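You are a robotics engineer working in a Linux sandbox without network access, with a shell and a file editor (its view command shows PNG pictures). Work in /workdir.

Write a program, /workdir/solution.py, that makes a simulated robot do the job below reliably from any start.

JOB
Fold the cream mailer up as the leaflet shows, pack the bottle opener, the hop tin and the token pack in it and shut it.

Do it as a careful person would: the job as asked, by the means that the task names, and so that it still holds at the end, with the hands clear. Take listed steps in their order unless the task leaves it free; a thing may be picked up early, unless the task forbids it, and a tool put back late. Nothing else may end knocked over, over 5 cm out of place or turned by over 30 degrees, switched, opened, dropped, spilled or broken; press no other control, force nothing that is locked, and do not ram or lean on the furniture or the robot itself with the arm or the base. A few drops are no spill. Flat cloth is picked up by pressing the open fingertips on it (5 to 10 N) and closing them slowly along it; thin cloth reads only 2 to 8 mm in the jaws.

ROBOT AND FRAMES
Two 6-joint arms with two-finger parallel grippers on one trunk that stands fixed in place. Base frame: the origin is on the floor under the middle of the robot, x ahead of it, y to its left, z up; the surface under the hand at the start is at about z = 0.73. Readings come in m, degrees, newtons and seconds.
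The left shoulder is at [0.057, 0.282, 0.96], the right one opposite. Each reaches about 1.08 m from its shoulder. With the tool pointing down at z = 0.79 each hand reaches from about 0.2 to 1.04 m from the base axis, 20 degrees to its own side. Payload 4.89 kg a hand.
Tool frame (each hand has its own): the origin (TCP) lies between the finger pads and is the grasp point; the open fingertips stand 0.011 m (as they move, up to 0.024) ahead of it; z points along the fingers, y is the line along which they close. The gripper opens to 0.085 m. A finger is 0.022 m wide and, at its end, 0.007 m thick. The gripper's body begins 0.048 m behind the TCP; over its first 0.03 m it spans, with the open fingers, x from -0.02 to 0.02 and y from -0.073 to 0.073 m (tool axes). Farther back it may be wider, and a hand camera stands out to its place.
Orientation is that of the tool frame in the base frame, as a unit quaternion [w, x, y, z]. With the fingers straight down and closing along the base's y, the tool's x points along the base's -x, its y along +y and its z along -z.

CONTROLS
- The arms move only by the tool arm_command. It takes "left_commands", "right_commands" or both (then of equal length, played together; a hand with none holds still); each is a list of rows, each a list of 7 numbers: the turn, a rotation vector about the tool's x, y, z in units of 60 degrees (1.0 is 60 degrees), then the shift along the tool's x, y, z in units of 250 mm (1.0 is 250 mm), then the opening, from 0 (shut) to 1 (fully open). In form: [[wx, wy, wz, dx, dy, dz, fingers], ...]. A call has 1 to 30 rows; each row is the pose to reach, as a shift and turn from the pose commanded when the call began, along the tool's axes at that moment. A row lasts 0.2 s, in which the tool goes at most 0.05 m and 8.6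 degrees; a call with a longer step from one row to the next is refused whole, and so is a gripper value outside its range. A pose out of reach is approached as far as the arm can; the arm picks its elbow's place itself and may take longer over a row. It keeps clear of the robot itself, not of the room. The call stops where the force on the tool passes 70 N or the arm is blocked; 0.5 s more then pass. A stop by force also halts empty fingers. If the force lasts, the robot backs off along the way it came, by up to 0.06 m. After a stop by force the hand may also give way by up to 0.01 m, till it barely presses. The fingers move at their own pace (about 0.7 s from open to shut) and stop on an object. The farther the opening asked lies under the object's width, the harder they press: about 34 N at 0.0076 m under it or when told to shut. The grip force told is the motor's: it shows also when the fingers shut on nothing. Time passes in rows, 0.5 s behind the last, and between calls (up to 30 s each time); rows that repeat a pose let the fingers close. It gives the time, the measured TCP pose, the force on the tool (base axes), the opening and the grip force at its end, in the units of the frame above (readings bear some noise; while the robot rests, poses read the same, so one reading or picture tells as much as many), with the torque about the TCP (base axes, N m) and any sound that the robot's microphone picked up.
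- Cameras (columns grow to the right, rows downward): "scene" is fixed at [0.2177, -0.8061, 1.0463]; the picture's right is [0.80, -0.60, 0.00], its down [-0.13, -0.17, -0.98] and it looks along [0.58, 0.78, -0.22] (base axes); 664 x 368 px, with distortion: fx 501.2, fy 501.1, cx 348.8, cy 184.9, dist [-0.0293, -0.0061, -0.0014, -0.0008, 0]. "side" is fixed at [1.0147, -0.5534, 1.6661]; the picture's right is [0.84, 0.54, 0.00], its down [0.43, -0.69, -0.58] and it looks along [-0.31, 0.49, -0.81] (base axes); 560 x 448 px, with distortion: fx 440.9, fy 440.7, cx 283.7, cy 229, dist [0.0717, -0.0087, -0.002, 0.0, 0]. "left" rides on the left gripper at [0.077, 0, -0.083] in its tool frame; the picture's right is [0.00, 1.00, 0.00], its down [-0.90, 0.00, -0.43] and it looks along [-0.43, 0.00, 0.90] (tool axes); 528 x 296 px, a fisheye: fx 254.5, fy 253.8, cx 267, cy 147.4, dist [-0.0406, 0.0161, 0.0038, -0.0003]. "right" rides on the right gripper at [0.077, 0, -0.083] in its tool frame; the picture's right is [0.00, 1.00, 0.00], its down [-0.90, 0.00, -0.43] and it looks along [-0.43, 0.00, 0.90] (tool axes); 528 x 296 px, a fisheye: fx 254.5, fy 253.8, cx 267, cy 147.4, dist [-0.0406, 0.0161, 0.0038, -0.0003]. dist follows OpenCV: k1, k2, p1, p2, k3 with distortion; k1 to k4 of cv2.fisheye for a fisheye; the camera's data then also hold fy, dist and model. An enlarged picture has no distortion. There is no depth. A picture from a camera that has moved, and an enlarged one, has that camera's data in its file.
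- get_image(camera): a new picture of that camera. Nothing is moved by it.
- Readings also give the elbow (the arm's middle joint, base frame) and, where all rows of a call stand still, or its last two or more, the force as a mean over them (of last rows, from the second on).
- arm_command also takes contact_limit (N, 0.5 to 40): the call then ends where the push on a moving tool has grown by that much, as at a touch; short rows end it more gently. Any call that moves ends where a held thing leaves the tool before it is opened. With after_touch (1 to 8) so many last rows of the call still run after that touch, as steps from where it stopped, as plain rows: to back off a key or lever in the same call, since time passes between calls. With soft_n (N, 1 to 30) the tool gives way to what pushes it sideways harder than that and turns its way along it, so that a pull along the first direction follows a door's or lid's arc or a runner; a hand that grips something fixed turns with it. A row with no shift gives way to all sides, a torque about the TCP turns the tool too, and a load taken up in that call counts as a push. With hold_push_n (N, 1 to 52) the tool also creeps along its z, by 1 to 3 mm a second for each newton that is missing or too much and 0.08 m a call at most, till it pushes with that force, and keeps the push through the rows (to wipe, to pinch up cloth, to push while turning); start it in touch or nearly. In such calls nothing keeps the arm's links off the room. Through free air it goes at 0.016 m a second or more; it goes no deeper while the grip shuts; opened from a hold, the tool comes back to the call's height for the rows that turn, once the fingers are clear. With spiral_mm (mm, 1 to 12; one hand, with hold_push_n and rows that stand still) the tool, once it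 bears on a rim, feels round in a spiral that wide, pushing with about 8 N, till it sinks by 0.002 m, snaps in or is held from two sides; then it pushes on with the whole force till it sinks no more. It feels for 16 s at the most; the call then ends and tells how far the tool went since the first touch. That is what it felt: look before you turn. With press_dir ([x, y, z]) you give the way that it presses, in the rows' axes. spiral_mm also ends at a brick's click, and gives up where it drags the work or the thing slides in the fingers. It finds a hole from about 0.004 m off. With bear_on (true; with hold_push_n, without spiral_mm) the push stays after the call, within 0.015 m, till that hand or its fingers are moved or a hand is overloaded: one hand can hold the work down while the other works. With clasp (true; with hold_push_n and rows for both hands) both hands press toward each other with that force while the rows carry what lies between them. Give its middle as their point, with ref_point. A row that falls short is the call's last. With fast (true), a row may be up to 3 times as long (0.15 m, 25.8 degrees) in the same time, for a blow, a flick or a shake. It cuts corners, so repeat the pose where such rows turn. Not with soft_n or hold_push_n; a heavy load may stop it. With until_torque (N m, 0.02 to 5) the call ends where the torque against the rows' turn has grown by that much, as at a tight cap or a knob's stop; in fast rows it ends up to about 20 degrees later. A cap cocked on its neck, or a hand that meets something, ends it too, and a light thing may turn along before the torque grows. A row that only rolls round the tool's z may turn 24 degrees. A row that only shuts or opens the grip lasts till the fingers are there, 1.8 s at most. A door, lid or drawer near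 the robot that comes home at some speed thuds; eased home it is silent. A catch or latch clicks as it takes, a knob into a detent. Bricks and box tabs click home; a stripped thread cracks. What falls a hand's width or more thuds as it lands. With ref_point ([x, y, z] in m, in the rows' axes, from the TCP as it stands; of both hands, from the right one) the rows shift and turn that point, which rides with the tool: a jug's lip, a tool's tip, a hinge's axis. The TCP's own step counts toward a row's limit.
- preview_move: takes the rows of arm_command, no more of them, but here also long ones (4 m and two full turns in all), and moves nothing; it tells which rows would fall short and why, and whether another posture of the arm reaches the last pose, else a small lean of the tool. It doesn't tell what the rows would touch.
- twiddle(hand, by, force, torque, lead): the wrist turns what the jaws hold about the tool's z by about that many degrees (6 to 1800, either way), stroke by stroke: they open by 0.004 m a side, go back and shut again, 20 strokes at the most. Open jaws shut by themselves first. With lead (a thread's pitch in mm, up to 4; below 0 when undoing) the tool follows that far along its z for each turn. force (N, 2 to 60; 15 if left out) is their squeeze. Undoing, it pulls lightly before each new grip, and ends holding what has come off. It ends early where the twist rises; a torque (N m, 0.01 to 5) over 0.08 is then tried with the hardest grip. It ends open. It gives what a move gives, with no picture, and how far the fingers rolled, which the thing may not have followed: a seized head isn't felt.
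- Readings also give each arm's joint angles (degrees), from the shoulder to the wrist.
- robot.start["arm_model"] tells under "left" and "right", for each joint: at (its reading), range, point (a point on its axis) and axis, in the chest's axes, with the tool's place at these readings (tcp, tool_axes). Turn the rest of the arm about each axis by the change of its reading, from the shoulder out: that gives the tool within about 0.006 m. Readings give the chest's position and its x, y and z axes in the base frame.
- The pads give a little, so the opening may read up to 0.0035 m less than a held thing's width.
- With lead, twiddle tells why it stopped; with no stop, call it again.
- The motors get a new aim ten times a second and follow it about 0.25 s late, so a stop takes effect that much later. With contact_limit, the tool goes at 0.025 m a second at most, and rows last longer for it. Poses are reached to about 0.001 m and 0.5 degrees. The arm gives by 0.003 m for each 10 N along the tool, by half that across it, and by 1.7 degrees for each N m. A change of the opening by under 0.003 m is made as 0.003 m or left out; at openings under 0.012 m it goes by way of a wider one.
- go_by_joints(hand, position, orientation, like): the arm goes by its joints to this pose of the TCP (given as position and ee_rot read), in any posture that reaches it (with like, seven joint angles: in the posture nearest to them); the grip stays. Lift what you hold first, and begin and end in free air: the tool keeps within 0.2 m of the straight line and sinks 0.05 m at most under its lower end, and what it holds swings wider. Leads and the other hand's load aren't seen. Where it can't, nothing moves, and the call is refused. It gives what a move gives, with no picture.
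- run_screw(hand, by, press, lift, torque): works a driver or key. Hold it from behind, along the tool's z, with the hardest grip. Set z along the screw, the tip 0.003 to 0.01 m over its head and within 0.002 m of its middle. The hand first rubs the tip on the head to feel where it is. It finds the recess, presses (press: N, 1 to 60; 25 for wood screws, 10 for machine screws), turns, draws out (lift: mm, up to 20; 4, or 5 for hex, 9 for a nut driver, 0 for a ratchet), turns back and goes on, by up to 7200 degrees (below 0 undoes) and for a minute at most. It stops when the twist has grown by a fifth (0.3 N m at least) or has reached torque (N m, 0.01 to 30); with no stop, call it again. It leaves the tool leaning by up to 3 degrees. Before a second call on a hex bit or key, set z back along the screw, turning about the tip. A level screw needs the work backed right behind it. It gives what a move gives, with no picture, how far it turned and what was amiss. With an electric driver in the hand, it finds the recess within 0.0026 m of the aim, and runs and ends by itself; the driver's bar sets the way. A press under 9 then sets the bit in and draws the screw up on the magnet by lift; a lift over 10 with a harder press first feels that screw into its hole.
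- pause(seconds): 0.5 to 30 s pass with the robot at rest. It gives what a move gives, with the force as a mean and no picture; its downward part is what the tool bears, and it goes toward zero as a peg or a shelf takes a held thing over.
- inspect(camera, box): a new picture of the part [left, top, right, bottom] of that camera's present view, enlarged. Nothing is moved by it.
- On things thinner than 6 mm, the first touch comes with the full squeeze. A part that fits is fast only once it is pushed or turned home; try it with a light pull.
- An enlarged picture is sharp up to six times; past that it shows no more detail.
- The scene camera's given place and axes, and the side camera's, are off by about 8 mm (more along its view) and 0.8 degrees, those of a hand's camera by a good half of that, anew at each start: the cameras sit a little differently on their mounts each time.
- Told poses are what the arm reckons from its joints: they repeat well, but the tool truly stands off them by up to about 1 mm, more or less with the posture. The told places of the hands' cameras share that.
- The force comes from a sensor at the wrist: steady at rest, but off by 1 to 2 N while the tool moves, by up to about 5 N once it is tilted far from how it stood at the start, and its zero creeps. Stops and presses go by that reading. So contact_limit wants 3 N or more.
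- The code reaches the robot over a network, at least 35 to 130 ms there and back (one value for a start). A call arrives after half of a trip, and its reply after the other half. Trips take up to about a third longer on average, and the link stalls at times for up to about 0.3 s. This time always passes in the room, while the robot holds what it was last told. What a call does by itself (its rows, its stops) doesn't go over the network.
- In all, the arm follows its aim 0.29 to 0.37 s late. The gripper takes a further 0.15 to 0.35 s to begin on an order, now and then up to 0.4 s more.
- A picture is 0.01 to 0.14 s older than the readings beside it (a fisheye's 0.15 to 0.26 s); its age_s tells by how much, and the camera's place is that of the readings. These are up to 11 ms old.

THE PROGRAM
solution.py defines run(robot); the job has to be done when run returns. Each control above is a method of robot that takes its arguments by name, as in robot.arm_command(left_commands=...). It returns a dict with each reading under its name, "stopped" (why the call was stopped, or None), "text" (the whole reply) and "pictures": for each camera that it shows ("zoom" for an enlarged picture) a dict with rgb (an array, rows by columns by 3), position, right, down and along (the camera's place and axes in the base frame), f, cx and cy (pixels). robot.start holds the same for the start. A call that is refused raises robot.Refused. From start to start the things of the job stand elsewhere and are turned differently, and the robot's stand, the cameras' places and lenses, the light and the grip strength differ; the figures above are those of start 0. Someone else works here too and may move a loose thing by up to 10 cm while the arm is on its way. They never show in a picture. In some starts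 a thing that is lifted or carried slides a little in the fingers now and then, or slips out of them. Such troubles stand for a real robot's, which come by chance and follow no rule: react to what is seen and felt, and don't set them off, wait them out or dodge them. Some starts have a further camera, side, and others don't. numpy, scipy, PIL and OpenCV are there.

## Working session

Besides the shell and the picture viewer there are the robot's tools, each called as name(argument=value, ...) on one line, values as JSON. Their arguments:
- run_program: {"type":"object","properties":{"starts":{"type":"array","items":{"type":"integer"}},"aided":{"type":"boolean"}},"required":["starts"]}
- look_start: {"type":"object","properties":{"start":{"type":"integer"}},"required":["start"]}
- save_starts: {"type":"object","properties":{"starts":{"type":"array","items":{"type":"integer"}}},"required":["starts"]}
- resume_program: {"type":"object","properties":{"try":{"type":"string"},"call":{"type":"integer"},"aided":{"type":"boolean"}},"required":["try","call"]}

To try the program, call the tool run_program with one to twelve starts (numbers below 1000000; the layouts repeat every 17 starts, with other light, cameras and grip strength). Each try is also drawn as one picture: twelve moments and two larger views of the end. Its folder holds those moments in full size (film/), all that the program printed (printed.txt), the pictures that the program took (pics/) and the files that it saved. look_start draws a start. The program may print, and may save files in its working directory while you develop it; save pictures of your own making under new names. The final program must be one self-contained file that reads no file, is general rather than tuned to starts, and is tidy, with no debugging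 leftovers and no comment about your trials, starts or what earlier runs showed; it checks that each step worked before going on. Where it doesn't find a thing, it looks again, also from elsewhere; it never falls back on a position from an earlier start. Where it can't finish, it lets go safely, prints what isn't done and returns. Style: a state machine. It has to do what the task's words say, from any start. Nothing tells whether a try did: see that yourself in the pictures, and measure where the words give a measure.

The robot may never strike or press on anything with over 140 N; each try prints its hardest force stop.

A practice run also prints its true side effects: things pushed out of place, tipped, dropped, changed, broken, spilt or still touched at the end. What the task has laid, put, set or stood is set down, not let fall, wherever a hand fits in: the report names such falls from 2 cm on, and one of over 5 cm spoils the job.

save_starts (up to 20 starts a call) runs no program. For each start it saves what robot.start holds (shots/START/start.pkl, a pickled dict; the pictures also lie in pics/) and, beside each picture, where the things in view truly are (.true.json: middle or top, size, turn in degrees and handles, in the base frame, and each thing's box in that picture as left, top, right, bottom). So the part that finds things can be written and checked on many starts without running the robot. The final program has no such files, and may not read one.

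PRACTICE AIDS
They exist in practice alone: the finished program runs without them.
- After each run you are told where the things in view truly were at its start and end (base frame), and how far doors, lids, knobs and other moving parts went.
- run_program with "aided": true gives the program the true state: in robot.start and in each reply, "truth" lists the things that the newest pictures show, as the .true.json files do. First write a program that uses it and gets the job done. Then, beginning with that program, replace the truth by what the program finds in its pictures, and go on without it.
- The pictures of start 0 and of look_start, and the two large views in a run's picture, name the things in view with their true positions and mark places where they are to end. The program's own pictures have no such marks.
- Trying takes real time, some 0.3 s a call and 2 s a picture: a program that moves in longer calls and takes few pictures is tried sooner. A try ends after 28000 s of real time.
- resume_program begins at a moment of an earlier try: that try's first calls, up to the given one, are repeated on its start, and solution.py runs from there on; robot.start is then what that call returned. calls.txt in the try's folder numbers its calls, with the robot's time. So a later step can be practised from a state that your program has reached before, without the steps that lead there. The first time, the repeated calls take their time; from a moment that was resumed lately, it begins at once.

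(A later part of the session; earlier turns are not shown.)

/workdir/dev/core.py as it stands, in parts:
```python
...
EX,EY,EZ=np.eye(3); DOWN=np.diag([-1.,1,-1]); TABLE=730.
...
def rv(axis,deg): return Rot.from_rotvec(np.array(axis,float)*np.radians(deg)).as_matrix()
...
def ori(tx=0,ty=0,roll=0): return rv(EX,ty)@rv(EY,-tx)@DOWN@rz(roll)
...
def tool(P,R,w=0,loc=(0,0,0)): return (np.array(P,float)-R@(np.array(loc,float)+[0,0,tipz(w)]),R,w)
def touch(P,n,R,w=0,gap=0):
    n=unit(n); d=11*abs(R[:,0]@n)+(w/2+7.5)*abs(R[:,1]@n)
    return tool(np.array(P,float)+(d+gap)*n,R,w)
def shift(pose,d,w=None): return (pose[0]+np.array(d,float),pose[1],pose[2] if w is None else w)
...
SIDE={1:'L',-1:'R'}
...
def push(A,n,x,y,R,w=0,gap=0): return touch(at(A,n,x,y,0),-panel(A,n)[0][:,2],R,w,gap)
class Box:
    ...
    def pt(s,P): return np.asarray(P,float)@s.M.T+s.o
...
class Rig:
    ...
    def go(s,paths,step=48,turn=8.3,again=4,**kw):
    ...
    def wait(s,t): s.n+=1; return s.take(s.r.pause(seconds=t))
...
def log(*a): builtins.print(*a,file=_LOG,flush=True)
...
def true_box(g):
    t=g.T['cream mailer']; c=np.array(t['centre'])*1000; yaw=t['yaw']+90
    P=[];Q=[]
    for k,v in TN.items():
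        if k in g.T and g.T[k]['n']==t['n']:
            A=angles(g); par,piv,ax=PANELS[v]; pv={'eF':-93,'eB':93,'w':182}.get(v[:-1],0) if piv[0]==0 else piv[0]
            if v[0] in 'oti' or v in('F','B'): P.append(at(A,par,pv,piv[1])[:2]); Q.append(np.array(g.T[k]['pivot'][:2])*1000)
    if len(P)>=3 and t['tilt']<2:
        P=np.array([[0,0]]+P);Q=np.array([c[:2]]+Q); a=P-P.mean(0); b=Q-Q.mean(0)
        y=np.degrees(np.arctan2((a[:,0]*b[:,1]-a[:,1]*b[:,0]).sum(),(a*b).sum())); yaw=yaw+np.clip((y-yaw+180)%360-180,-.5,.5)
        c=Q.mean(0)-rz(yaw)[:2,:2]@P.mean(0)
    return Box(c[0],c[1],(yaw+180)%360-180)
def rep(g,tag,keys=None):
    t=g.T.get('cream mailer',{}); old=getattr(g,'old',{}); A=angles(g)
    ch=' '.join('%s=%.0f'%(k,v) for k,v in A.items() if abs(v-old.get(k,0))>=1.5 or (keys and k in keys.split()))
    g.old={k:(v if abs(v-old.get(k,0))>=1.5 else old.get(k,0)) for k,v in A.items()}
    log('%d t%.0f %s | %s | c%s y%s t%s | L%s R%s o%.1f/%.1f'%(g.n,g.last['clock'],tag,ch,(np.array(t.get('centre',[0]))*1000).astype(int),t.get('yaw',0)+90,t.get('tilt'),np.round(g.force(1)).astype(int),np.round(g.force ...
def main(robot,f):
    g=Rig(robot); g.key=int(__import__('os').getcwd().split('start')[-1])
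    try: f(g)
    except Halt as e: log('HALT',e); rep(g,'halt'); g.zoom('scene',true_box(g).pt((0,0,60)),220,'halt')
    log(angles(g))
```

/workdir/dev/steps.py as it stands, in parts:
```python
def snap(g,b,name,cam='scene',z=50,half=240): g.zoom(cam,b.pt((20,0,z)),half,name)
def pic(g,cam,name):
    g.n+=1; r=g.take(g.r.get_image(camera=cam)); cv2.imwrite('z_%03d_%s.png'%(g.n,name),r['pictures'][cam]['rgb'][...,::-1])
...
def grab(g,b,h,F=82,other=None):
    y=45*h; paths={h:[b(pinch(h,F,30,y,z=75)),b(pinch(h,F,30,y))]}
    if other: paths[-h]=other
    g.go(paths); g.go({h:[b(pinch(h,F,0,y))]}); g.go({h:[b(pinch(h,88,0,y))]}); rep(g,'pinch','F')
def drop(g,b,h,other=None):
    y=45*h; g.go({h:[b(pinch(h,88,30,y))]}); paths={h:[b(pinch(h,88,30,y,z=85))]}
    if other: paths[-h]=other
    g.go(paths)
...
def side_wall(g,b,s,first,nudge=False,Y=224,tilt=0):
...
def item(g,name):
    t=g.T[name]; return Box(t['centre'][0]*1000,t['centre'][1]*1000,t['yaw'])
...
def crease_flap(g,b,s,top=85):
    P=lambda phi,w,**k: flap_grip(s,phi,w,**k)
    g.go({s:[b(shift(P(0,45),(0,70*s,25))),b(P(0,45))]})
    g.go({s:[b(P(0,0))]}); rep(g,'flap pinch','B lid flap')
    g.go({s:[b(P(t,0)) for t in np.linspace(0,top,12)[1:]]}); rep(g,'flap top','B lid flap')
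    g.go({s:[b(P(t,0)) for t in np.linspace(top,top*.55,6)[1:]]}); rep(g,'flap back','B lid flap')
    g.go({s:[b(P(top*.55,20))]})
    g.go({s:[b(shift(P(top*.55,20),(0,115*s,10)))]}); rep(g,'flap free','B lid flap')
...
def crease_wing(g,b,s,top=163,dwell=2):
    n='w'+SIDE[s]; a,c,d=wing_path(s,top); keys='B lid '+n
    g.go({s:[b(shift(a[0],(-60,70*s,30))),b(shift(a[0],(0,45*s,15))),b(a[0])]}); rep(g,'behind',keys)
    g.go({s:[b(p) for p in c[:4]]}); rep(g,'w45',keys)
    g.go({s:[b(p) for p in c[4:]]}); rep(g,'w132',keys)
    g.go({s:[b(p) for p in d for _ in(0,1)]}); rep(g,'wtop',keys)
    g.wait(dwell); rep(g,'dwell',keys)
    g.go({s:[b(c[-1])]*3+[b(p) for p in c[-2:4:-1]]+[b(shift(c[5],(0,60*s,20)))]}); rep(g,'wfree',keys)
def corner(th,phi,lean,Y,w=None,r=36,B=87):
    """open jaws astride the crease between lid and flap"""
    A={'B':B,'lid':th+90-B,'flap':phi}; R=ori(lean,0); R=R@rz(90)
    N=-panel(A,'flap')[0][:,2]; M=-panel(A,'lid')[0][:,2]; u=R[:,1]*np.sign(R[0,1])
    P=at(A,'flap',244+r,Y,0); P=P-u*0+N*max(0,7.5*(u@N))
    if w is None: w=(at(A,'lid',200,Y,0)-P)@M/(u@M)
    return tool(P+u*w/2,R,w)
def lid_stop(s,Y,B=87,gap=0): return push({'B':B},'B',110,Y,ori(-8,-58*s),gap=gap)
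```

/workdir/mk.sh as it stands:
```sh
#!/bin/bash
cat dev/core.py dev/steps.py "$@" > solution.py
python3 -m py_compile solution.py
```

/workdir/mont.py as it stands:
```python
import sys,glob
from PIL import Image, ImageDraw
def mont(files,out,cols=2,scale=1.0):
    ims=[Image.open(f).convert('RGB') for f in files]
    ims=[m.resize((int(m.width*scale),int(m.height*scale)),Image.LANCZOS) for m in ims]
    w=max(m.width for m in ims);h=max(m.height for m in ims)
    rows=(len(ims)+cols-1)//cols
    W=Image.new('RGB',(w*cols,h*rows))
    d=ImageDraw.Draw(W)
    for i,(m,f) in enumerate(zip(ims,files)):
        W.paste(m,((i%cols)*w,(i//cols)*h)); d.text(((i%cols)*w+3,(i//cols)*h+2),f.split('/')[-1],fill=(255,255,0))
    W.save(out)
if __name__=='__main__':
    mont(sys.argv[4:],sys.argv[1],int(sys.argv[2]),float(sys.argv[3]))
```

View /workdir/m.png

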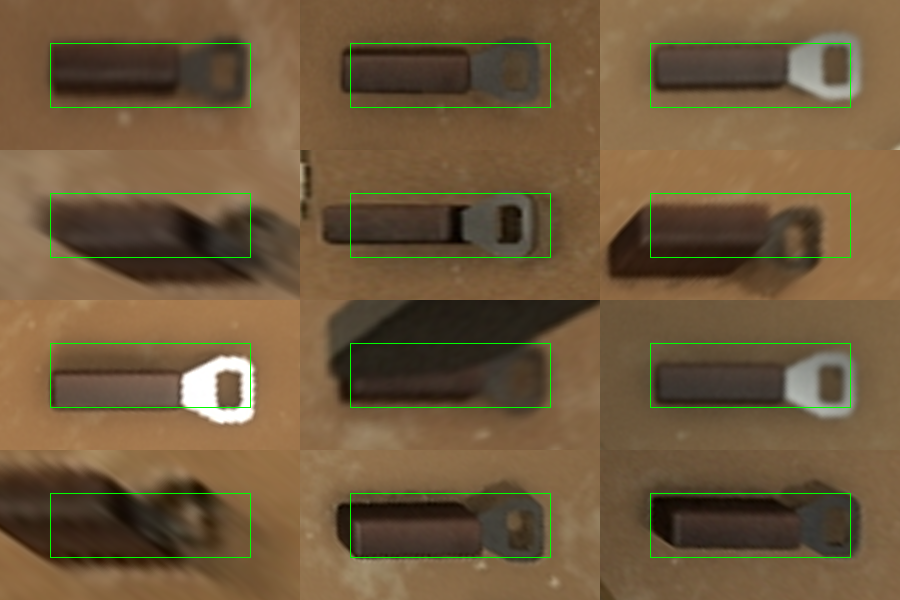

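```bash
cd /workdir && sed -i "s/ori(-8,-58\*s)/ori(-14,-58*s)/" dev/steps.py && cat >> dev/steps.py <<'E'
def carry(g,h,it,b,grip,width,spot,turn,rolls,lean=0):
    """grip: (x on the item, closing direction in the item's frame); turn: the item's yaw in the box"""
    best=None
    for flip in(0,180):
        for sym in rolls:
            r0=(-(it.yaw+grip[1]-90)+flip+180)%360-180; r1=(r0-(b.yaw+turn+sym-it.yaw)+180)%360-180
            if abs(r1+b.yaw)<100 and (best is None or abs(r0)<abs(best[0])): best=(r0,r1)
    r0,r1=best; log('rolls',best)
    P=it.pt((grip[0],0,0)); w=min(85,width+28); A=lambda z,w: tool(P+(0,0,z),ori(0,0,r0),width)[:2]+(w,)
    p=g.cmd[h][0]
    g.go({h:[(np.array([p[0],p[1],max(p[2],TABLE+130)]),g.cmd[h][1],w),(A(130,w)[0],ori(0,0,r0/2),w),A(90,w),A(4,w)]})
    g.go({h:[A(4,max(0,width-8))]}); rep(g,'grip'); ww=max(0,width-8)
    R1=b.M@rv(EX,lean)@b.M.T@ori(0,0,r1); Q=lambda z,w=ww,d=(0,0): tool(b.pt((spot[0]+d[0],spot[1]+d[1],z)),R1,width)[:2]+(w,)
    mid=(A(110,ww)[0]*.6+Q(110)[0]*.4,ori(0,0,(r0+r1)/2),ww)
    g.go({h:[A(110,ww),mid,Q(110),Q(20)]}); rep(g,'over')
    g.go({h:[Q(7+abs(lean)*.4),Q(7+abs(lean)*.4)]},step=10); rep(g,'down')
    g.go({h:[Q(7+abs(lean)*.4,width+6)]}); rep(g,'let go')
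    g.go({h:[Q(100,width+6)]})
def shove(g,b,h,P,n,dist,R):
    """the shut fingers push from P along -n"""
    n=np.array(n,float); T=lambda d,z=0: b(touch(np.array(P)-n*d+(0,0,z),n,R))
    g.go({h:[T(-5,90),T(-5,90),T(-5,90),T(-5)]}); g.go({h:[T(dist),T(dist)]},step=10); rep(g,'shoved')
    g.go({h:[T(dist-4),T(dist-4,110)]})
def where(g,b,names):
    for n in names:
        t=g.T[n]; log('   ',n,b.M.T@(np.array(t['centre'])*1000-b.o),t['yaw']-b.yaw,t['tilt'],'fresh' if t['n']==g.n else 'old')
def pack(g,b):
    carry(g,1,item(g,'bottle opener'),b,(-5,90),25,(6,5),-90,(0,)); pic(g,'left','opener'); where(g,b,['bottle opener'])
    shove(g,b,1,(6-12.5,0,7),-EX,26,ori(0,0,-90)); pic(g,'left','opener'); where(g,b,['bottle opener'])
    g.go({1:[b(tool((-20,260,130),ori()))]})
    carry(g,-1,item(g,'token pack'),b,(0,0),75,(-21,-17),90,(0,180)); pic(g,'right','pack'); where(g,b,['token pack'])
    shove(g,b,-1,(-21,-17+37.5,7),EY,26,ori()); pic(g,'right','pack'); where(g,b,['token pack'])
    g.go({-1:[b(tool((-20,-230,130),ori()))]})
    t=item(g,'hop tin'); t=Box(t.x,t.y,0)
    carry(g,1,t,b,(0,90),54,(-18,37),0,(0,),6); pic(g,'left','tin'); where(g,b,['hop tin','token pack','bottle opener'])
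def lid_creases(g,b):
    g.go({1:[b(tool((-20,220,170),ori(0,-30,-45)))]})
    grab(g,b,-1,88); crease_flap(g,b,1); snap(g,b,'flap',z=120)
    crease_wing(g,b,1); snap(g,b,'wingL',z=120)
    drop(g,b,-1); g.go({-1:[b(tool((-40,-220,170),ori(0,30,45)))],1:[b(tool((-60,200,150),ori(0,0,0)))]}); pic(g,'scene','x'); b=true_box(g)
    grab(g,b,1,88); crease_wing(g,b,-1); drop(g,b,1); snap(g,b,'wingR',z=120)
def shut(g,b):
    keys='B lid flap wL wR'; Y=10
    g.go({1:[b(tool((-40,230,150),ori(0,-30,0)))],-1:[b(shift(corner(0,50,-10,Y,70),(0,-180,50)))]})
    g.go({-1:[b(shift(corner(0,50,-10,Y,70),(0,0,40))),b(corner(0,55,-10,Y,70))]}); rep(g,'over',keys)
    for th,phi,lean in((10,68,-8),(20,72,-5),(32,78,0),(45,85,5)):
        g.go({-1:[b(corner(th,phi,lean,Y,70))]*2},step=15); rep(g,'th%d'%th,keys)
    g.go({1:[b(shift(lid_stop(1,30),(25,200,40))),b(shift(lid_stop(1,30),(25,0,10))),b(lid_stop(1,30)),b(lid_stop(1,30))]}); rep(g,'stop',keys); snap(g,b,'stop',z=80)
    for th,phi,lean in((50,92,10),(55,100,15),(59,108,20),(63,108,22),(68,107,25)):
        g.go({-1:[b(corner(th,phi,lean,Y))]*2},step=15); rep(g,'th%d'%th,keys)
    snap(g,b,'in',z=80); p=corner(68,107,25,Y)
    g.go({-1:[b(shift(p,(-3,0,0),p[2]+8))]}); rep(g,'open',keys)
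    g.go({-1:[b(shift(p,(-40,0,70),p[2]+8))]}); rep(g,'off',keys)
    T=lambda th: push({'B':87,'lid':th+3},'lid',222,Y,ori(10,0))
    g.go({-1:[b(shift(T(66),(0,0,30)))]*3+[b(T(t)) for t in(66,72,78,84,88,90,90)]}); rep(g,'pressed',keys)
    g.go({-1:[b(T(92))]*2}); rep(g,'pressed',keys); g.wait(3)
    g.go({-1:[b(shift(T(90),(0,0,100)))],1:[b(shift(lid_stop(1,30),(20,0,10))),b(shift(lid_stop(1,30),(20,150,100)))]}); rep(g,'free',keys)
    g.wait(8); rep(g,'later',keys); snap(g,b,'shut',z=50)
E
cat > dev/e21.py <<'E'
def job(g):
    pic(g,'scene','a'); b=true_box(g); log(b)
    side_wall(g,b,1,True,True)
    drop(g,b,-1); g.go({-1:[b(tool((-60,-200,150),ori(10,45)))]}); snap(g,b,'sideL'); b=true_box(g); log(b)
    grab(g,b,1,88); side_wall(g,b,-1,False); drop(g,b,1); g.go({-1:[b(tool((-20,-230,130),ori()))]}); pic(g,'scene','sides'); rep(g,'end')
def run(robot): main(robot,job)
E
./mk.sh dev/e21.py
```

```text
(no output)
```

resume_program(try="023_start18", call=55, aided=true)

```text
start 18: the program ran to its end; ended at 202 s after 44 calls; force stops 0; side effects: none; picture: runs/024_start18/film.png
truly, at the start (base frame, m): cream mailer middle [0.666, 0.11, 0.731], turned -88.0 degrees; bottle opener middle [0.716, 0.437, 0.739], turned 91.0 degrees; cream mailer inside top [0.67, 0.11, 0.733], turned -88.0 degrees; hop tin middle [0.805, 0.394, 0.739], turned -58.0 degrees; token pack middle [0.705, -0.196, 0.739], turned -145.0 degrees; cream mailer right inner wall middle [0.672, -0.095, 0.731], turned to 0.0 degrees (shut 90.0, open 0.0); cream mailer right wall top middle [0.671, -0.06, 0.731], turned to 0.0 degrees (shut 90.0, open 0.0); cream mailer right outer wall middle [0.67, -0.025, 0.731], turned to 0.0 degrees (shut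 90.0, open 0.0); cream mailer right front ear middle [0.578, -0.02, 0.731], turned to -0.0 degrees (shut 90.0, open 0.0); cream mailer right back ear middle [0.761, -0.015, 0.731], turned to 0.0 degrees (shut 90.0, open 0.0); cream mailer right lid wing middle [0.855, 0.0, 0.731], turned to 0.0 degrees (shut 90.0, open 0.0); cream mailer front wall middle [0.573, 0.107, 0.731], turned to 0.0 degrees (shut 90.0, open 0.0); cream mailer back wall middle [0.759, 0.112, 0.731], turned to -0.0 degrees (shut 90.0, open 0.0); cream mailer left inner wall middle [0.66, 0.314, 0.731], turned to 0.0 degrees (shut 90.0, open 0.0); cream mailer left wall top middle [0.661, 0.279, 0.731], turned to 0.0 degrees (shut 90.0, open 0.0); cream mailer lid middle [0.85, 0.115, 0.731], turned to -0.0 degrees (shut 90.0, open 0.0)
truly, at the end (base frame, m): cream mailer middle [0.588, 0.061, 0.731], turned -91.0 degrees; bottle opener middle [0.716, 0.437, 0.739], turned 91.0 degrees; cream mailer inside top [0.592, 0.061, 0.733], turned -91.0 degrees; hop tin middle [0.805, 0.394, 0.739], turned -58.0 degrees; token pack middle [0.705, -0.196, 0.739], turned -145.0 degrees; cream mailer left wall top middle [0.59, 0.161, 0.795], turned to 81.1 degrees (shut 90.0, open 0.0); cream mailer front wall middle [0.526, 0.062, 0.763], turned to 89.2 degrees (shut 90.0, open 0.0); cream mailer left front ear middle [0.555, 0.161, 0.762], turned to 89.5 degrees (shut 90.0, open 0.0); cream mailer left inner wall middle [0.59, 0.157, 0.765], turned to 98.2 degrees (shut 90.0, open 0.0); cream mailer lid middle [0.652, 0.06, 0.854], turned to 0.5 degrees (shut 90.0, open 0.0); cream mailer left outer wall middle [0.59, 0.164, 0.763], turned to 89.6 degrees (shut 90.0, open 0.0); cream mailer right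 lid wing middle [0.65, -0.055, 0.855], turned to 0.1 degrees (shut 90.0, open 0.0); cream mailer left lid wing middle [0.653, 0.176, 0.855], turned to 0.9 degrees (shut 90.0, open 0.0); cream mailer tuck flap middle [0.652, 0.06, 0.942], turned to 0.3 degrees (shut 90.0, open 0.0); cream mailer left back ear middle [0.624, 0.161, 0.762], turned to 89.5 degrees (shut 90.0, open 0.0); cream mailer right wall top middle [0.587, -0.039, 0.795], turned to 80.5 degrees (shut 90.0, open 0.0)
truly, parts that move: cream mailer right inner wall turns from 90 (shut) to 0 (open) degrees: 0 at the start, 0 to 109 on the way, 98.8 at the end; cream mailer right wall top turns from 90 (shut) to 0 (open) degrees: 0 at the start, 0 to 99.5 on the way, 80.5 at the end; cream mailer right outer wall turns from 90 (shut) to 0 (open) degrees: 0 at the start, 0 to 90.4 on the way, 89.6 at the end; cream mailer right front ear turns from 90 (shut) to 0 (open) degrees: -0 at the start, -11.7 to 142.4 on the way, 89.5 at the end; cream mailer right back ear turns from 90 (shut) to 0 (open) degrees: 0 at the start, -45.2 to 144.1 on the way, 89.5 at the end; cream mailer right lid wing turns from 90 (shut) to 0 (open) degrees: 0 at the start, 0 to 0.1 on the way, 0.1 at the end; cream mailer front wall turns from 90 (shut) to 0 (open) degrees: 0 at the start, 0 to 140.5 on the way, 89.2 at the end; cream mailer back wall turns from 90 (shut) to 0 (open) degrees: -0 at the start, -0.4 to 152.3 on the way, 87.9 at the end
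```

```bash
cd /workdir && cat runs/024_start18/log.txt && tail -3 runs/024_start18/calls.txt
```

```text
Box(587.9,61.4,-0.7)
2 t142 nudge | F=88 B=90 lid=1 eFL=84 eBL=84 eFR=81 eBR=81 | c[587  62 732] y-1.0 t0 | L[3 0 1] R[1 0 0] o0.0/3.0
3 t144 nudged | B=89 lid=1 | c[588  62 732] y-1.0 t0 | L[2 0 1] R[0 0 0] o0.0/3.0
7 t151 phi30 | B=87 eFL=90 eBL=90 oL=90 tL=17 iL=13 | c[589  60 732] y-1.0 t0 | L[3 3 1] R[ 0 -1  3] o0.0/3.0
8 t153 phi115 | B=86 oL=90 tL=99 iL=12 | c[589  60 731] y-1.0 t0 | L[0 0 2] R[0 1 1] o60.7/3.0
9 t154 phi135 | B=86 oL=90 tL=99 iL=32 | c[588  61 732] y-1.0 t0 | L[ 0 -1  2] R[ 1  2 -1] o47.4/3.0
10 t155 phi150 | B=86 oL=90 tL=99 iL=49 | c[588  61 731] y-1.0 t0 | L[ 0 -2  1] R[-1  2  2] o36.3/3.3
11 t157 phi165 | B=86 oL=89 tL=98 iL=63 | c[588  62 732] y0.0 t0 | L[-1 -3  4] R[0 4 0] o25.5/3.3
12 t158 phi180 | B=86 oL=89 tL=81 iL=87 | c[589  63 731] y0.0 t0 | L[-2 -6 10] R[1 8 0] o19.6/3.3
13 t159 squeeze | B=86 oL=89 tL=80 iL=88 | c[589  63 731] y0.0 t0 | L[-2 -6 10] R[ 2  7 -2] o19.2/3.3
  !! heard click, click
  >> ['heard: click, click']
14 t160 press | B=86 oL=90 tL=81 iL=100 | c[589  61 732] y-1.0 t0 | L[ 0  0 14] R[1 2 0] o9.2/3.3
15 t162 press | B=87 oL=90 tL=81 iL=100 | c[589  61 732] y-1.0 t0 | L[-3  1 26] R[2 2 0] o9.2/3.3
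17 t164 open | B=88 oL=90 tL=81 iL=98 | c[589  61 732] y-1.0 t0 | L[0 0 1] R[0 0 1] o30.3/3.0
18 t165 up | B=88 oL=90 tL=81 iL=98 | c[589  61 732] y-1.0 t0 | L[ 1  0 -1] R[ 0 -1  2] o30.3/3.0
Box(588.6,61.1,-0.8)
25 t176 pinch | F=89 | c[588  61 732] y-1.0 t1 | L[0 0 0] R[0 2 0] o3.0/0.0
29 t183 phi30 | B=88 iL=98 eFR=90 eBR=90 oR=90 tR=16 iR=13 | c[589  62 732] y0.0 t0 | L[ 0  2 -1] R[0 0 0] o3.0/0.0
30 t185 phi115 | B=88 oR=90 tR=99 iR=13 | c[589  61 732] y0.0 t0 | L[ 1  0 -1] R[0 0 3] o3.3/59.9
31 t186 phi135 | B=88 oR=90 tR=100 iR=33 | c[589  61 732] y-1.0 t0 | L[ 1 -1 -2] R[0 0 3] o3.0/45.9
32 t188 phi150 | B=88 oR=90 tR=99 iR=48 | c[589  60 732] y-1.0 t0 | L[ 1 -2 -1] R[0 2 2] o3.0/36.3
33 t189 phi165 | B=88 oR=89 tR=98 iR=62 | c[589  60 732] y-1.0 t0 | L[ 1 -3 -2] R[-1  4  5] o3.0/25.9
34 t191 phi180 | B=88 oR=89 tR=74 iR=99 | c[589  59 732] y-1.0 t0 | L[ 3 -5 -3] R[-4  2 12] o3.0/15.9
35 t192 squeeze | B=88 oR=90 tR=71 iR=109 | c[589  61 732] y-1.0 t0 | L[ 1 -2 -1] R[ 0 -2 11] o3.0/9.2
36 t194 press | B=88 oR=90 tR=79 iR=102 | c[589  61 732] y-1.0 t0 | L[ 2 -2 -1] R[-2 -2 17] o3.0/9.2
  !! heard click, click
  >> ['heard: click, click']
37 t195 press | B=88 oR=90 tR=80 iR=100 | c[589  61 732] y-1.0 t0 | L[ 2 -2 -1] R[-3 -2 23] o3.0/9.2
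39 t197 open | B=88 oR=90 tR=80 iR=99 | c[589  61 732] y-1.0 t0 | L[0 0 0] R[0 0 0] o3.0/30.0
40 t198 up | B=88 oR=90 tR=80 iR=99 | c[589  61 732] y-1.0 t0 | L[ 0  0 -1] R[0 0 0] o3.0/30.3
44 t202 end |  | c[588  61 731] y-1.0 t0 | L[1 0 0] R[0 0 0] o30.0/0.0
{'F': 89.2, 'B': 87.9, 'lid': 0.5, 'flap': 0.3, 'eFL': 89.5, 'eBL': 89.5, 'oL': 89.6, 'tL': 81.1, 'iL': 98.2, 'wL': 0.9, 'eFR': 89.5, 'eBR': 89.5, 'oR': 89.6, 'tR': 80.5, 'iR': 98.8, 'wR': 0.1}
97 200.9 s arm_command
98 202.3 s arm_command
99 202.4 s get_image
```

```bash
cd /workdir && cat > dev/e22.py <<'E'
def job(g):
    pic(g,'scene','a'); pic(g,'side','a'); b=true_box(g); log(b)
    pack(g,b); pic(g,'scene','a'); b=true_box(g); log(b)
    lid_creases(g,b); b=true_box(g); log(b)
    shut(g,b)
def run(robot): main(robot,job)
E
./mk.sh dev/e22.py
```

```text
(no output)
```

resume_program(try="024_start18", call=99, aided=true)

```text
start 18: the program ran to its end; ended at 221 s after 11 calls; force stops 1, the hardest at 76 N; side effects: gift flap is still touched; picture: runs/025_start18/film.png
truly, at the start (base frame, m): cream mailer middle [0.666, 0.11, 0.731], turned -88.0 degrees; bottle opener middle [0.716, 0.437, 0.739], turned 91.0 degrees; cream mailer inside top [0.67, 0.11, 0.733], turned -88.0 degrees; hop tin middle [0.805, 0.394, 0.739], turned -58.0 degrees; token pack middle [0.705, -0.196, 0.739], turned -145.0 degrees; cream mailer right inner wall middle [0.672, -0.095, 0.731], turned to 0.0 degrees (shut 90.0, open 0.0); cream mailer right wall top middle [0.671, -0.06, 0.731], turned to 0.0 degrees (shut 90.0, open 0.0); cream mailer right outer wall middle [0.67, -0.025, 0.731], turned to 0.0 degrees (shut 90.0, open 0.0); cream mailer right front ear middle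 [0.578, -0.02, 0.731], turned to -0.0 degrees (shut 90.0, open 0.0); cream mailer right back ear middle [0.761, -0.015, 0.731], turned to 0.0 degrees (shut 90.0, open 0.0); cream mailer right lid wing middle [0.855, 0.0, 0.731], turned to 0.0 degrees (shut 90.0, open 0.0); cream mailer front wall middle [0.573, 0.107, 0.731], turned to 0.0 degrees (shut 90.0, open 0.0); cream mailer back wall middle [0.759, 0.112, 0.731], turned to -0.0 degrees (shut 90.0, open 0.0); cream mailer left inner wall middle [0.66, 0.314, 0.731], turned to 0.0 degrees (shut 90.0, open 0.0); cream mailer left wall top middle [0.661, 0.279, 0.731], turned to 0.0 degrees (shut 90.0, open 0.0); cream mailer lid middle [0.85, 0.115, 0.731], turned to -0.0 degrees (shut 90.0, open 0.0)
truly, at the end (base frame, m): cream mailer middle [0.546, -0.083, 0.732], turned -93.0 degrees; bottle opener middle [0.603, 0.088, 0.739], turned -85.0 degrees; cream mailer inside top [0.55, -0.083, 0.733], turned -93.0 degrees; hop tin middle [0.805, 0.394, 0.739], turned -58.0 degrees; token pack middle [0.705, -0.196, 0.739], turned -145.0 degrees; cream mailer right lid wing middle [0.596, -0.201, 0.855], turned to -0.4 degrees (shut 90.0, open 0.0); cream mailer left lid wing middle [0.605, 0.03, 0.855], turned to 6.9 degrees (shut 90.0, open 0.0); cream mailer left wall top middle [0.552, 0.017, 0.795], turned to 95.0 degrees (shut 90.0, open 0.0); cream mailer left back ear middle [0.586, 0.016, 0.762], turned to 89.5 degrees (shut 90.0, open 0.0); cream mailer left outer wall middle [0.552, 0.021, 0.764], turned to 89.6 degrees (shut 90.0, open 0.0); cream mailer left inner wall middle [0.552, 0.014, 0.763], turned to 85.4 degrees (shut 90.0, open 0.0); cream mailer right wall top middle [0.542, -0.183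, 0.796], turned to 80.6 degrees (shut 90.0, open 0.0); cream mailer lid middle [0.602, -0.086, 0.854], turned to 8.0 degrees (shut 90.0, open 0.0); cream mailer left front ear middle [0.517, 0.019, 0.763], turned to 89.5 degrees (shut 90.0, open 0.0); cream mailer tuck flap middle [0.593, -0.085, 0.941], turned to -1.3 degrees (shut 90.0, open 0.0); cream mailer right inner wall middle [0.542, -0.179, 0.765], turned to 98.7 degrees (shut 90.0, open 0.0)
truly, parts that move: cream mailer right inner wall turns from 90 (shut) to 0 (open) degrees: 0 at the start, 0 to 109 on the way, 98.7 at the end; cream mailer right wall top turns from 90 (shut) to 0 (open) degrees: 0 at the start, 0 to 99.5 on the way, 80.6 at the end; cream mailer right outer wall turns from 90 (shut) to 0 (open) degrees: 0 at the start, 0 to 90.4 on the way, 89.6 at the end; cream mailer right front ear turns from 90 (shut) to 0 (open) degrees: -0 at the start, -0 to 90 on the way, 89.5 at the end; cream mailer right back ear turns from 90 (shut) to 0 (open) degrees: 0 at the start, 0 to 90 on the way, 89.6 at the end; cream mailer right lid wing turns from 90 (shut) to 0 (open) degrees: 0 at the start, -0.4 to 0.1 on the way, -0.4 at the end; cream mailer front wall turns from 90 (shut) to 0 (open) degrees: 0 at the start, 0 to 89.2 on the way, 89.2 at the end; cream mailer back wall turns from 90 (shut) to 0 (open) degrees: -0 at the start, -0 to 90.4 on the way, 89 at the end
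```

```bash
cd /workdir && cat runs/025_start18/log.txt && ls runs/025_start18/film && python3 mont.py m.png 3 0.7 $(ls runs/025_start18/film/*.png | tail -6)
```

```text
Box(588.7,71.5,-0.5)
rolls (89.0, np.float64(-89.5))
4 t208 grip | F=89 B=89 eFL=90 eBL=90 oL=90 tL=81 iL=98 eFR=90 eBR=90 oR=90 tR=80 iR=99 | c[588  61 731] y-1.0 t0 | L[0 0 3] R[0 0 0] o24.1/0.0
5 t214 over | wL=-3 | c[544 -70 731] y-8.0 t0 | L[-1  2 12] R[ 0 -2  4] o24.1/0.0
6 t216 down |  | c[544 -70 731] y-8.0 t0 | L[ 2  0 14] R[ 0 -2  4] o23.7/0.0
7 t218 let go |  | c[544 -70 732] y-8.0 t0 | L[0 0 0] R[ 0 -2  4] o31.4/0.0
    bottle opener [ 6.2  5.5 39. ] -90.5 32 fresh
  stop: stopped in row 5 (left hand): the force on the tool passed its limit at 76 N (the readings are from after the 
HALT stopped in row 5 (left hand): the force on the tool passed its limit at 76 N (the readings are from after the stop); the commanded pose is now the measured one
10 t221 halt | lid=8 tL=95 iL=85 wL=7 | c[540 -81 734] y-4.0 t2 | L[0 1 0] R[0 0 0] o0.0/0.0
{'F': 89.2, 'B': 89.0, 'lid': 8.0, 'flap': -1.3, 'eFL': 89.5, 'eBL': 89.5, 'oL': 89.6, 'tL': 95.0, 'iL': 85.4, 'wL': 6.9, 'eFR': 89.5, 'eBR': 89.6, 'oR': 89.6, 'tR': 80.6, 'iR': 98.7, 'wR': -0.4}
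00_140s.png
01_148s.png
02_157s.png
03_166s.png
04_175s.png
05_185s.png
06_185s.png
07_195s.png
08_202s.png
09_202s.png
10_214s.png
11_221s.png
```

View /workdir/m.png

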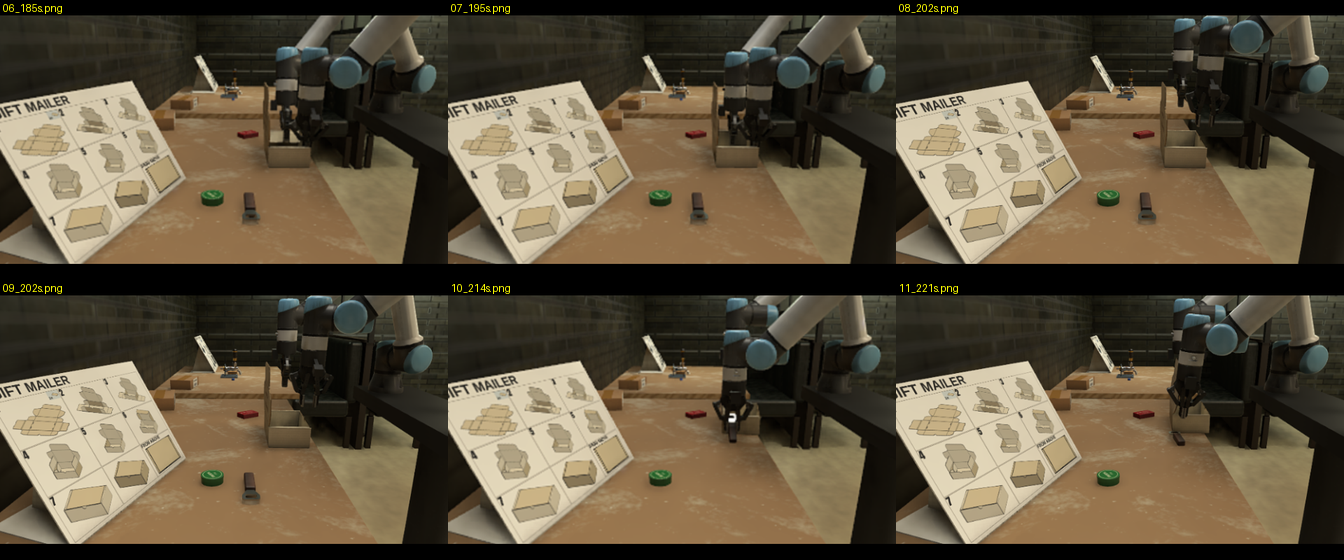

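```bash
cd /workdir && python3 - <<'E'
s=open('dev/steps.py').read()
s=s.replace("""    g.go({h:[(np.array([p[0],p[1],max(p[2],TABLE+130)]),g.cmd[h][1],w),(A(130,w)[0],ori(0,0,r0/2),w),A(90,w),A(4,w)]})""",
"""    via=b.pt((-45,270*h,135))
    g.go({h:[(np.array([p[0],p[1],max(p[2],TABLE+130)]),g.cmd[h][1],w),(via,ori(0,0,r0/2),w),A(90,w),A(4,w)]})""")
s=s.replace("""mid=(A(110,ww)[0]*.6+Q(110)[0]*.4,ori(0,0,(r0+r1)/2),ww)
    g.go({h:[A(110,ww),mid,Q(110),Q(20)]})""","""mid=(via,ori(0,0,(r0+r1)/2),ww)
    g.go({h:[A(110,ww),mid,(via,R1,ww),Q(110,d=(-30,0)),Q(100),Q(20)]})""")
s+='''
def seat(g,b,s):
    k=SIDE[s]; T=lambda z: b(touch((0,92*s,67+z),EZ,ori(0,0,-90*s)))
    g.go({s:[T(40)]*4+[T(2)]})
    for z in(-2,-5):
        g.go({s:[T(z)]*2}); rep(g,'seat','t%s i%s'%(k,k))
    g.go({s:[T(50)]}); rep(g,'seated','t%s i%s'%(k,k))
'''
open('dev/steps.py','w').write(s)
s=open('dev/core.py').read()
s=s.replace("if v[0] in 'oti' or v in('F','B')","if v[0]=='o' or v in('F','B')")
open('dev/core.py','w').write(s)
E
cat > dev/e22.py <<'E'
def job(g):
    pic(g,'scene','a'); pic(g,'side','a'); b=true_box(g); log(b)
    seat(g,b,1)
    pack(g,b); pic(g,'scene','a'); b=true_box(g); log(b)
    lid_creases(g,b); b=true_box(g); log(b)
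    shut(g,b)
def run(robot): main(robot,job)
E
./mk.sh dev/e22.py
```

```text
(no output)
```

resume_program(try="024_start18", call=99, aided=true)

```text
start 18: the program ran to its end; ended at 384 s after 96 calls; force stops 0; side effects: gift flap is still touched; picture: runs/026_start18/film.png
truly, at the start (base frame, m): cream mailer middle [0.666, 0.11, 0.731], turned -88.0 degrees; bottle opener middle [0.716, 0.437, 0.739], turned 91.0 degrees; cream mailer inside top [0.67, 0.11, 0.733], turned -88.0 degrees; hop tin middle [0.805, 0.394, 0.739], turned -58.0 degrees; token pack middle [0.705, -0.196, 0.739], turned -145.0 degrees; cream mailer right inner wall middle [0.672, -0.095, 0.731], turned to 0.0 degrees (shut 90.0, open 0.0); cream mailer right wall top middle [0.671, -0.06, 0.731], turned to 0.0 degrees (shut 90.0, open 0.0); cream mailer right outer wall middle [0.67, -0.025, 0.731], turned to 0.0 degrees (shut 90.0, open 0.0); cream mailer right front ear middle [0.578, -0.02, 0.731], turned to -0.0 degrees (shut 90.0, open 0.0); cream mailer right back ear middle [0.761, -0.015, 0.731], turned to 0.0 degrees (shut 90.0, open 0.0); cream mailer right lid wing middle [0.855, 0.0, 0.731], turned to 0.0 degrees (shut 90.0, open 0.0); cream mailer front wall middle [0.573, 0.107, 0.731], turned to 0.0 degrees (shut 90.0, open 0.0); cream mailer back wall middle [0.759, 0.112, 0.731], turned to -0.0 degrees (shut 90.0, open 0.0); cream mailer left inner wall middle [0.66, 0.314, 0.731], turned to 0.0 degrees (shut 90.0, open 0.0); cream mailer left wall top middle [0.661, 0.279, 0.731], turned to 0.0 degrees (shut 90.0, open 0.0); cream mailer lid middle [0.85, 0.115, 0.731], turned to -0.0 degrees (shut 90.0, open 0.0)
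truly, at the end (base frame, m): cream mailer middle [0.618, 0.058, 0.731], turned -90.0 degrees; bottle opener middle [0.641, 0.067, 0.742], turned -83.0 degrees; cream mailer inside top [0.622, 0.058, 0.733], turned -90.0 degrees; hop tin middle [0.589, 0.094, 0.742], turned -55.0 degrees; token pack middle [0.591, 0.006, 0.742], turned -85.0 degrees; cream mailer tuck flap middle [0.607, 0.058, 0.909], turned to 61.8 degrees (shut 90.0, open 0.0); cream mailer lid middle [0.657, 0.058, 0.85], turned to 22.6 degrees (shut 90.0, open 0.0); cream mailer left lid wing middle [0.636, 0.149, 0.842], turned to 91.9 degrees (shut 90.0, open 0.0); cream mailer right lid wing middle [0.635, -0.033, 0.842], turned to 91.8 degrees (shut 90.0, open 0.0); cream mailer front wall middle [0.556, 0.058, 0.763], turned to 90.6 degrees (shut 90.0, open 0.0); cream mailer left wall top middle [0.618, 0.158, 0.795], turned to 86.5 degrees (shut 90.0, open 0.0); cream mailer right wall top middle [0.617, -0.042, 0.795], turned to 81.6 degrees (shut 90.0, open 0.0); cream mailer left inner wall middle [0.618, 0.154, 0.764], turned to 92.8 degrees (shut 90.0, open 0.0); cream mailer left outer wall middle [0.618, 0.162, 0.763], turned to 89.6 degrees (shut 90.0, open 0.0); cream mailer back wall middle [0.679, 0.058, 0.763], turned to 89.3 degrees (shut 90.0, open 0.0); cream mailer right front ear middle [0.583, -0.042, 0.761], turned to 89.6 degrees (shut 90.0, open 0.0)
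truly, parts that move: cream mailer right inner wall turns from 90 (shut) to 0 (open) degrees: 0 at the start, 0 to 98.8 on the way, 97.9 at the end; cream mailer right wall top turns from 90 (shut) to 0 (open) degrees: 0 at the start, 0 to 81.6 on the way, 81.6 at the end; cream mailer right outer wall turns from 90 (shut) to 0 (open) degrees: 0 at the start, 0 to 89.6 on the way, 89.6 at the end; cream mailer right front ear turns from 90 (shut) to 0 (open) degrees: -0 at the start, -0 to 89.6 on the way, 89.6 at the end; cream mailer right back ear turns from 90 (shut) to 0 (open) degrees: 0 at the start, 0 to 89.6 on the way, 89.5 at the end; cream mailer right lid wing turns from 90 (shut) to 0 (open) degrees: 0 at the start, 0 to 161 on the way, 91.8 at the end; cream mailer front wall turns from 90 (shut) to 0 (open) degrees: 0 at the start, 0 to 91.2 on the way, 90.6 at the end; cream mailer back wall turns from 90 (shut) to 0 (open) degrees: -0 at the start, -0 to 91.2 on the way, 89.3 at the end
```

```bash
cd /workdir && cat runs/026_start18/log.txt
```

```text
Box(588.0,61.0,-1.0)
4 t209 seat | F=89 B=89 eFL=90 eBL=90 oL=90 tL=81 iL=98 tR=80 | c[588  61 731] y-1.0 t0 | L[-1  0  8] R[0 0 0] o0.0/0.0
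5 t210 seat | tL=86 iL=93 | c[588  61 731] y-1.0 t0 | L[-2 -1 14] R[0 0 0] o0.0/0.0
6 t212 seated | tL=86 iL=93 | c[588  61 731] y-1.0 t0 | L[ 1  0 -1] R[0 0 0] o0.0/0.0
rolls (89.0, -89.0)
8 t220 grip | eFR=90 eBR=90 oR=90 iR=99 | c[590  62 731] y-2.0 t0 | L[1 0 0] R[0 0 0] o24.1/0.0
10 t230 over |  | c[591  62 735] y-1.0 t3 | L[1 0 0] R[0 0 0] o24.1/0.0
11 t231 down |  | c[592  61 732] y-1.0 t1 | L[-1  0  3] R[0 0 0] o24.1/0.0
12 t233 let go |  | c[595  61 732] y-1.0 t0 | L[ 0 -1  0] R[0 0 0] o31.1/0.0
    bottle opener [ 9.   1.2 12. ] -90.0 0 fresh
16 t237 shoved | lid=-2 | c[600  61 731] y-4.0 t0 | L[0 0 0] R[ 0 -1  0] o0.0/0.0
    bottle opener [38.9  3.7 12. ] -77.0 0 fresh
rolls (55.0, 1.0)
21 t246 grip |  | c[600  61 731] y-4.0 t0 | L[0 0 0] R[ 0 -2  2] o0.0/75.1
22 t251 over |  | c[600  61 731] y-4.0 t0 | L[ 0 -1  0] R[0 0 0] o0.0/75.1
23 t252 down |  | c[600  61 731] y-4.0 t0 | L[ 0 -1  0] R[-1 -1  5] o0.0/75.1
24 t254 let go |  | c[600  61 731] y-4.0 t0 | L[ 0 -1  0] R[0 0 0] o0.0/81.0
    token pack [-21.7 -16.4  12. ] -90.0 0 fresh
28 t259 shoved |  | c[600  61 731] y-4.0 t0 | L[0 0 0] R[0 1 0] o0.0/0.0
    token pack [-22.2 -48.4  12. ] -91.0 0 fresh
rolls (0, 1.0)
33 t269 grip |  | c[600  61 731] y-4.0 t0 | L[ 0 -1  2] R[0 0 0] o54.0/0.0
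34 t273 over |  | c[599  61 731] y-4.0 t0 | L[0 0 0] R[0 0 0] o54.0/0.0
35 t274 down |  | c[599  61 731] y-4.0 t0 | L[-1  0  4] R[0 0 0] o54.0/0.0
36 t276 let go |  | c[599  61 731] y-4.0 t0 | L[ 0 -1  0] R[0 0 0] o59.9/0.0
    hop tin [-18.6  36.7  12. ] -58.0 0 fresh
    token pack [-22.2 -48.4  12. ] -91.0 0 fresh
    bottle opener [38.9  3.7 12. ] -77.0 0 fresh
Box(599.4,60.8,-4.2)
43 t286 pinch | F=89 | c[600  60 732] y-4.0 t1 | L[2 0 0] R[-1 -1  1] o0.0/3.0
45 t290 flap pinch | B=89 lid=-4 flap=1 | c[600  60 732] y-4.0 t0 | L[2 1 1] R[0 0 0] o3.0/3.0
46 t293 flap top | B=88 lid=-2 flap=84 | c[600  60 731] y-5.0 t0 | L[2 4 1] R[2 2 0] o3.3/3.3
47 t294 flap back | B=88 lid=-3 flap=48 | c[600  60 731] y-4.0 t0 | L[2 3 3] R[ 1 -1  0] o3.0/3.3
49 t297 flap free | B=89 lid=-1 flap=41 | c[600  61 732] y-4.0 t0 | L[2 2 0] R[0 0 0] o20.0/3.0
51 t300 behind | B=89 lid=-1 wL=1 | c[600  60 732] y-4.0 t0 | L[4 2 1] R[0 1 1] o59.9/3.0
52 t301 w45 | B=91 lid=-1 wL=38 | c[599  61 733] y-4.0 t2 | L[6 3 2] R[-2 -2  0] o59.6/3.3
53 t303 w132 | B=91 lid=-5 wL=125 | c[600  60 732] y-5.0 t0 | L[3 3 1] R[ 2 -2  0] o59.9/3.3
54 t305 wtop | B=91 lid=-2 wL=163 | c[601  59 732] y-5.0 t0 | L[3 4 1] R[ 0 -2  0] o11.8/3.3
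55 t308 dwell | B=91 lid=-2 wL=163 | c[601  59 732] y-5.0 t0 | L[4 4 2] R[ 0 -2  0] o11.8/3.3
56 t311 wfree | B=89 lid=-2 wL=92 | c[600  61 732] y-4.0 t0 | L[3 2 1] R[0 0 0] o59.9/3.0
64 t323 pinch | F=89 lid=-1 | c[600  61 732] y-4.0 t1 | L[0 0 0] R[-1  1  0] o3.0/0.0
65 t326 behind | B=89 lid=-1 wR=0 | c[600  60 732] y-4.0 t1 | L[1 0 0] R[-1  2  1] o3.0/59.9
66 t328 w45 | B=91 lid=-1 wR=37 | c[600  60 734] y-5.0 t2 | L[-1  1  0] R[1 1 2] o3.3/59.6
67 t329 w132 | B=91 lid=-5 wR=130 | c[601  62 732] y-3.0 t0 | L[1 1 0] R[-3  0  0] o3.3/59.9
68 t332 wtop | B=91 lid=-4 wR=161 | c[601  62 731] y-3.0 t0 | L[2 2 0] R[-3  1  1] o3.3/14.4
69 t334 dwell | B=91 lid=-4 wR=161 | c[601  62 731] y-3.0 t0 | L[1 2 0] R[-3  1  1] o3.3/14.4
70 t338 wfree | B=89 lid=-4 wR=92 | c[600  61 732] y-4.0 t0 | L[ 0 -1  0] R[-2  2  0] o3.0/60.7
Box(599.9,60.9,-4.1)
75 t346 over | B=90 lid=3 flap=42 wL=92 wR=92 | c[600  61 731] y-4.0 t0 | L[2 0 1] R[0 0 0] o0.0/70.7
76 t347 th10 | B=91 lid=13 flap=57 wL=92 wR=92 | c[600  61 731] y-4.0 t0 | L[2 0 0] R[0 0 3] o0.0/70.7
77 t348 th20 | B=91 lid=23 flap=64 wL=92 wR=92 | c[600  61 731] y-4.0 t0 | L[2 0 0] R[0 0 3] o0.0/71.0
78 t349 th32 | B=91 lid=35 flap=70 wL=92 wR=92 | c[601  60 731] y-4.0 t0 | L[2 0 1] R[-2  2  4] o0.0/71.8
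79 t351 th45 | B=91 lid=52 flap=63 wL=92 wR=92 | c[609  60 731] y-4.0 t0 | L[2 0 1] R[-1  0  3] o0.0/71.0
80 t354 stop | B=91 lid=52 flap=64 wL=92 wR=92 | c[607  60 731] y-4.0 t0 | L[9 0 5] R[-4 -2  3] o0.0/71.8
82 t355 th50 | B=91 lid=56 flap=77 wL=92 wR=92 | c[606  60 731] y-4.0 t0 | L[ 8 -1  2] R[-3  1  3] o0.0/50.3
83 t356 th55 | B=91 lid=61 flap=86 wL=92 wR=92 | c[606  60 731] y-4.0 t0 | L[8 0 3] R[-6 -1  4] o0.0/50.7
84 t357 th59 | B=91 lid=65 flap=96 wL=92 wR=92 | c[606  61 731] y-4.0 t0 | L[9 0 2] R[-7 -1  4] o0.0/48.1
85 t358 th63 | F=91 B=91 lid=69 flap=95 wL=92 wR=92 | c[607  61 731] y-4.0 t0 | L[10  0  2] R[-8  2  6] o0.0/48.5
86 t359 th68 | B=91 lid=73 flap=91 wL=92 wR=92 | c[608  61 731] y-4.0 t0 | L[13  1  1] R[-11  -1   7] o0.0/48.5
88 t361 open | B=91 lid=75 flap=83 wL=92 wR=92 | c[606  61 731] y-3.0 t0 | L[8 1 2] R[-2  0  2] o0.0/58.1
89 t363 off | B=91 lid=42 flap=51 wL=92 wR=92 | c[605  61 731] y-3.0 t0 | L[4 0 2] R[1 0 0] o0.0/57.7
  stop: stopped in row 10 (right hand): the held thing left the tool; the commanded pose is now the measured one
91 t368 pressed | B=90 lid=39 flap=123 wL=92 wR=92 | c[606  58 731] y2.0 t0 | L[5 1 1] R[-1  0  2] o0.0/0.0
92 t370 pressed | B=90 lid=41 flap=125 wL=92 wR=92 | c[606  58 731] y2.0 t0 | L[5 1 1] R[-2  0  2] o0.0/0.0
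94 t375 free | B=89 lid=23 flap=62 wL=92 wR=92 | c[618  58 731] y0.0 t0 | L[4 0 1] R[-1  0  0] o0.0/0.0
95 t384 later | B=89 lid=23 flap=62 wL=92 wR=92 | c[618  58 731] y0.0 t0 | L[4 0 1] R[0 0 0] o0.0/0.0
{'F': 90.6, 'B': 89.3, 'lid': 22.6, 'flap': 61.8, 'eFL': 89.5, 'eBL': 89.5, 'oL': 89.6, 'tL': 86.5, 'iL': 92.8, 'wL': 91.9, 'eFR': 89.6, 'eBR': 89.5, 'oR': 89.6, 'tR': 81.6, 'iR': 97.9, 'wR': 91.8}
```

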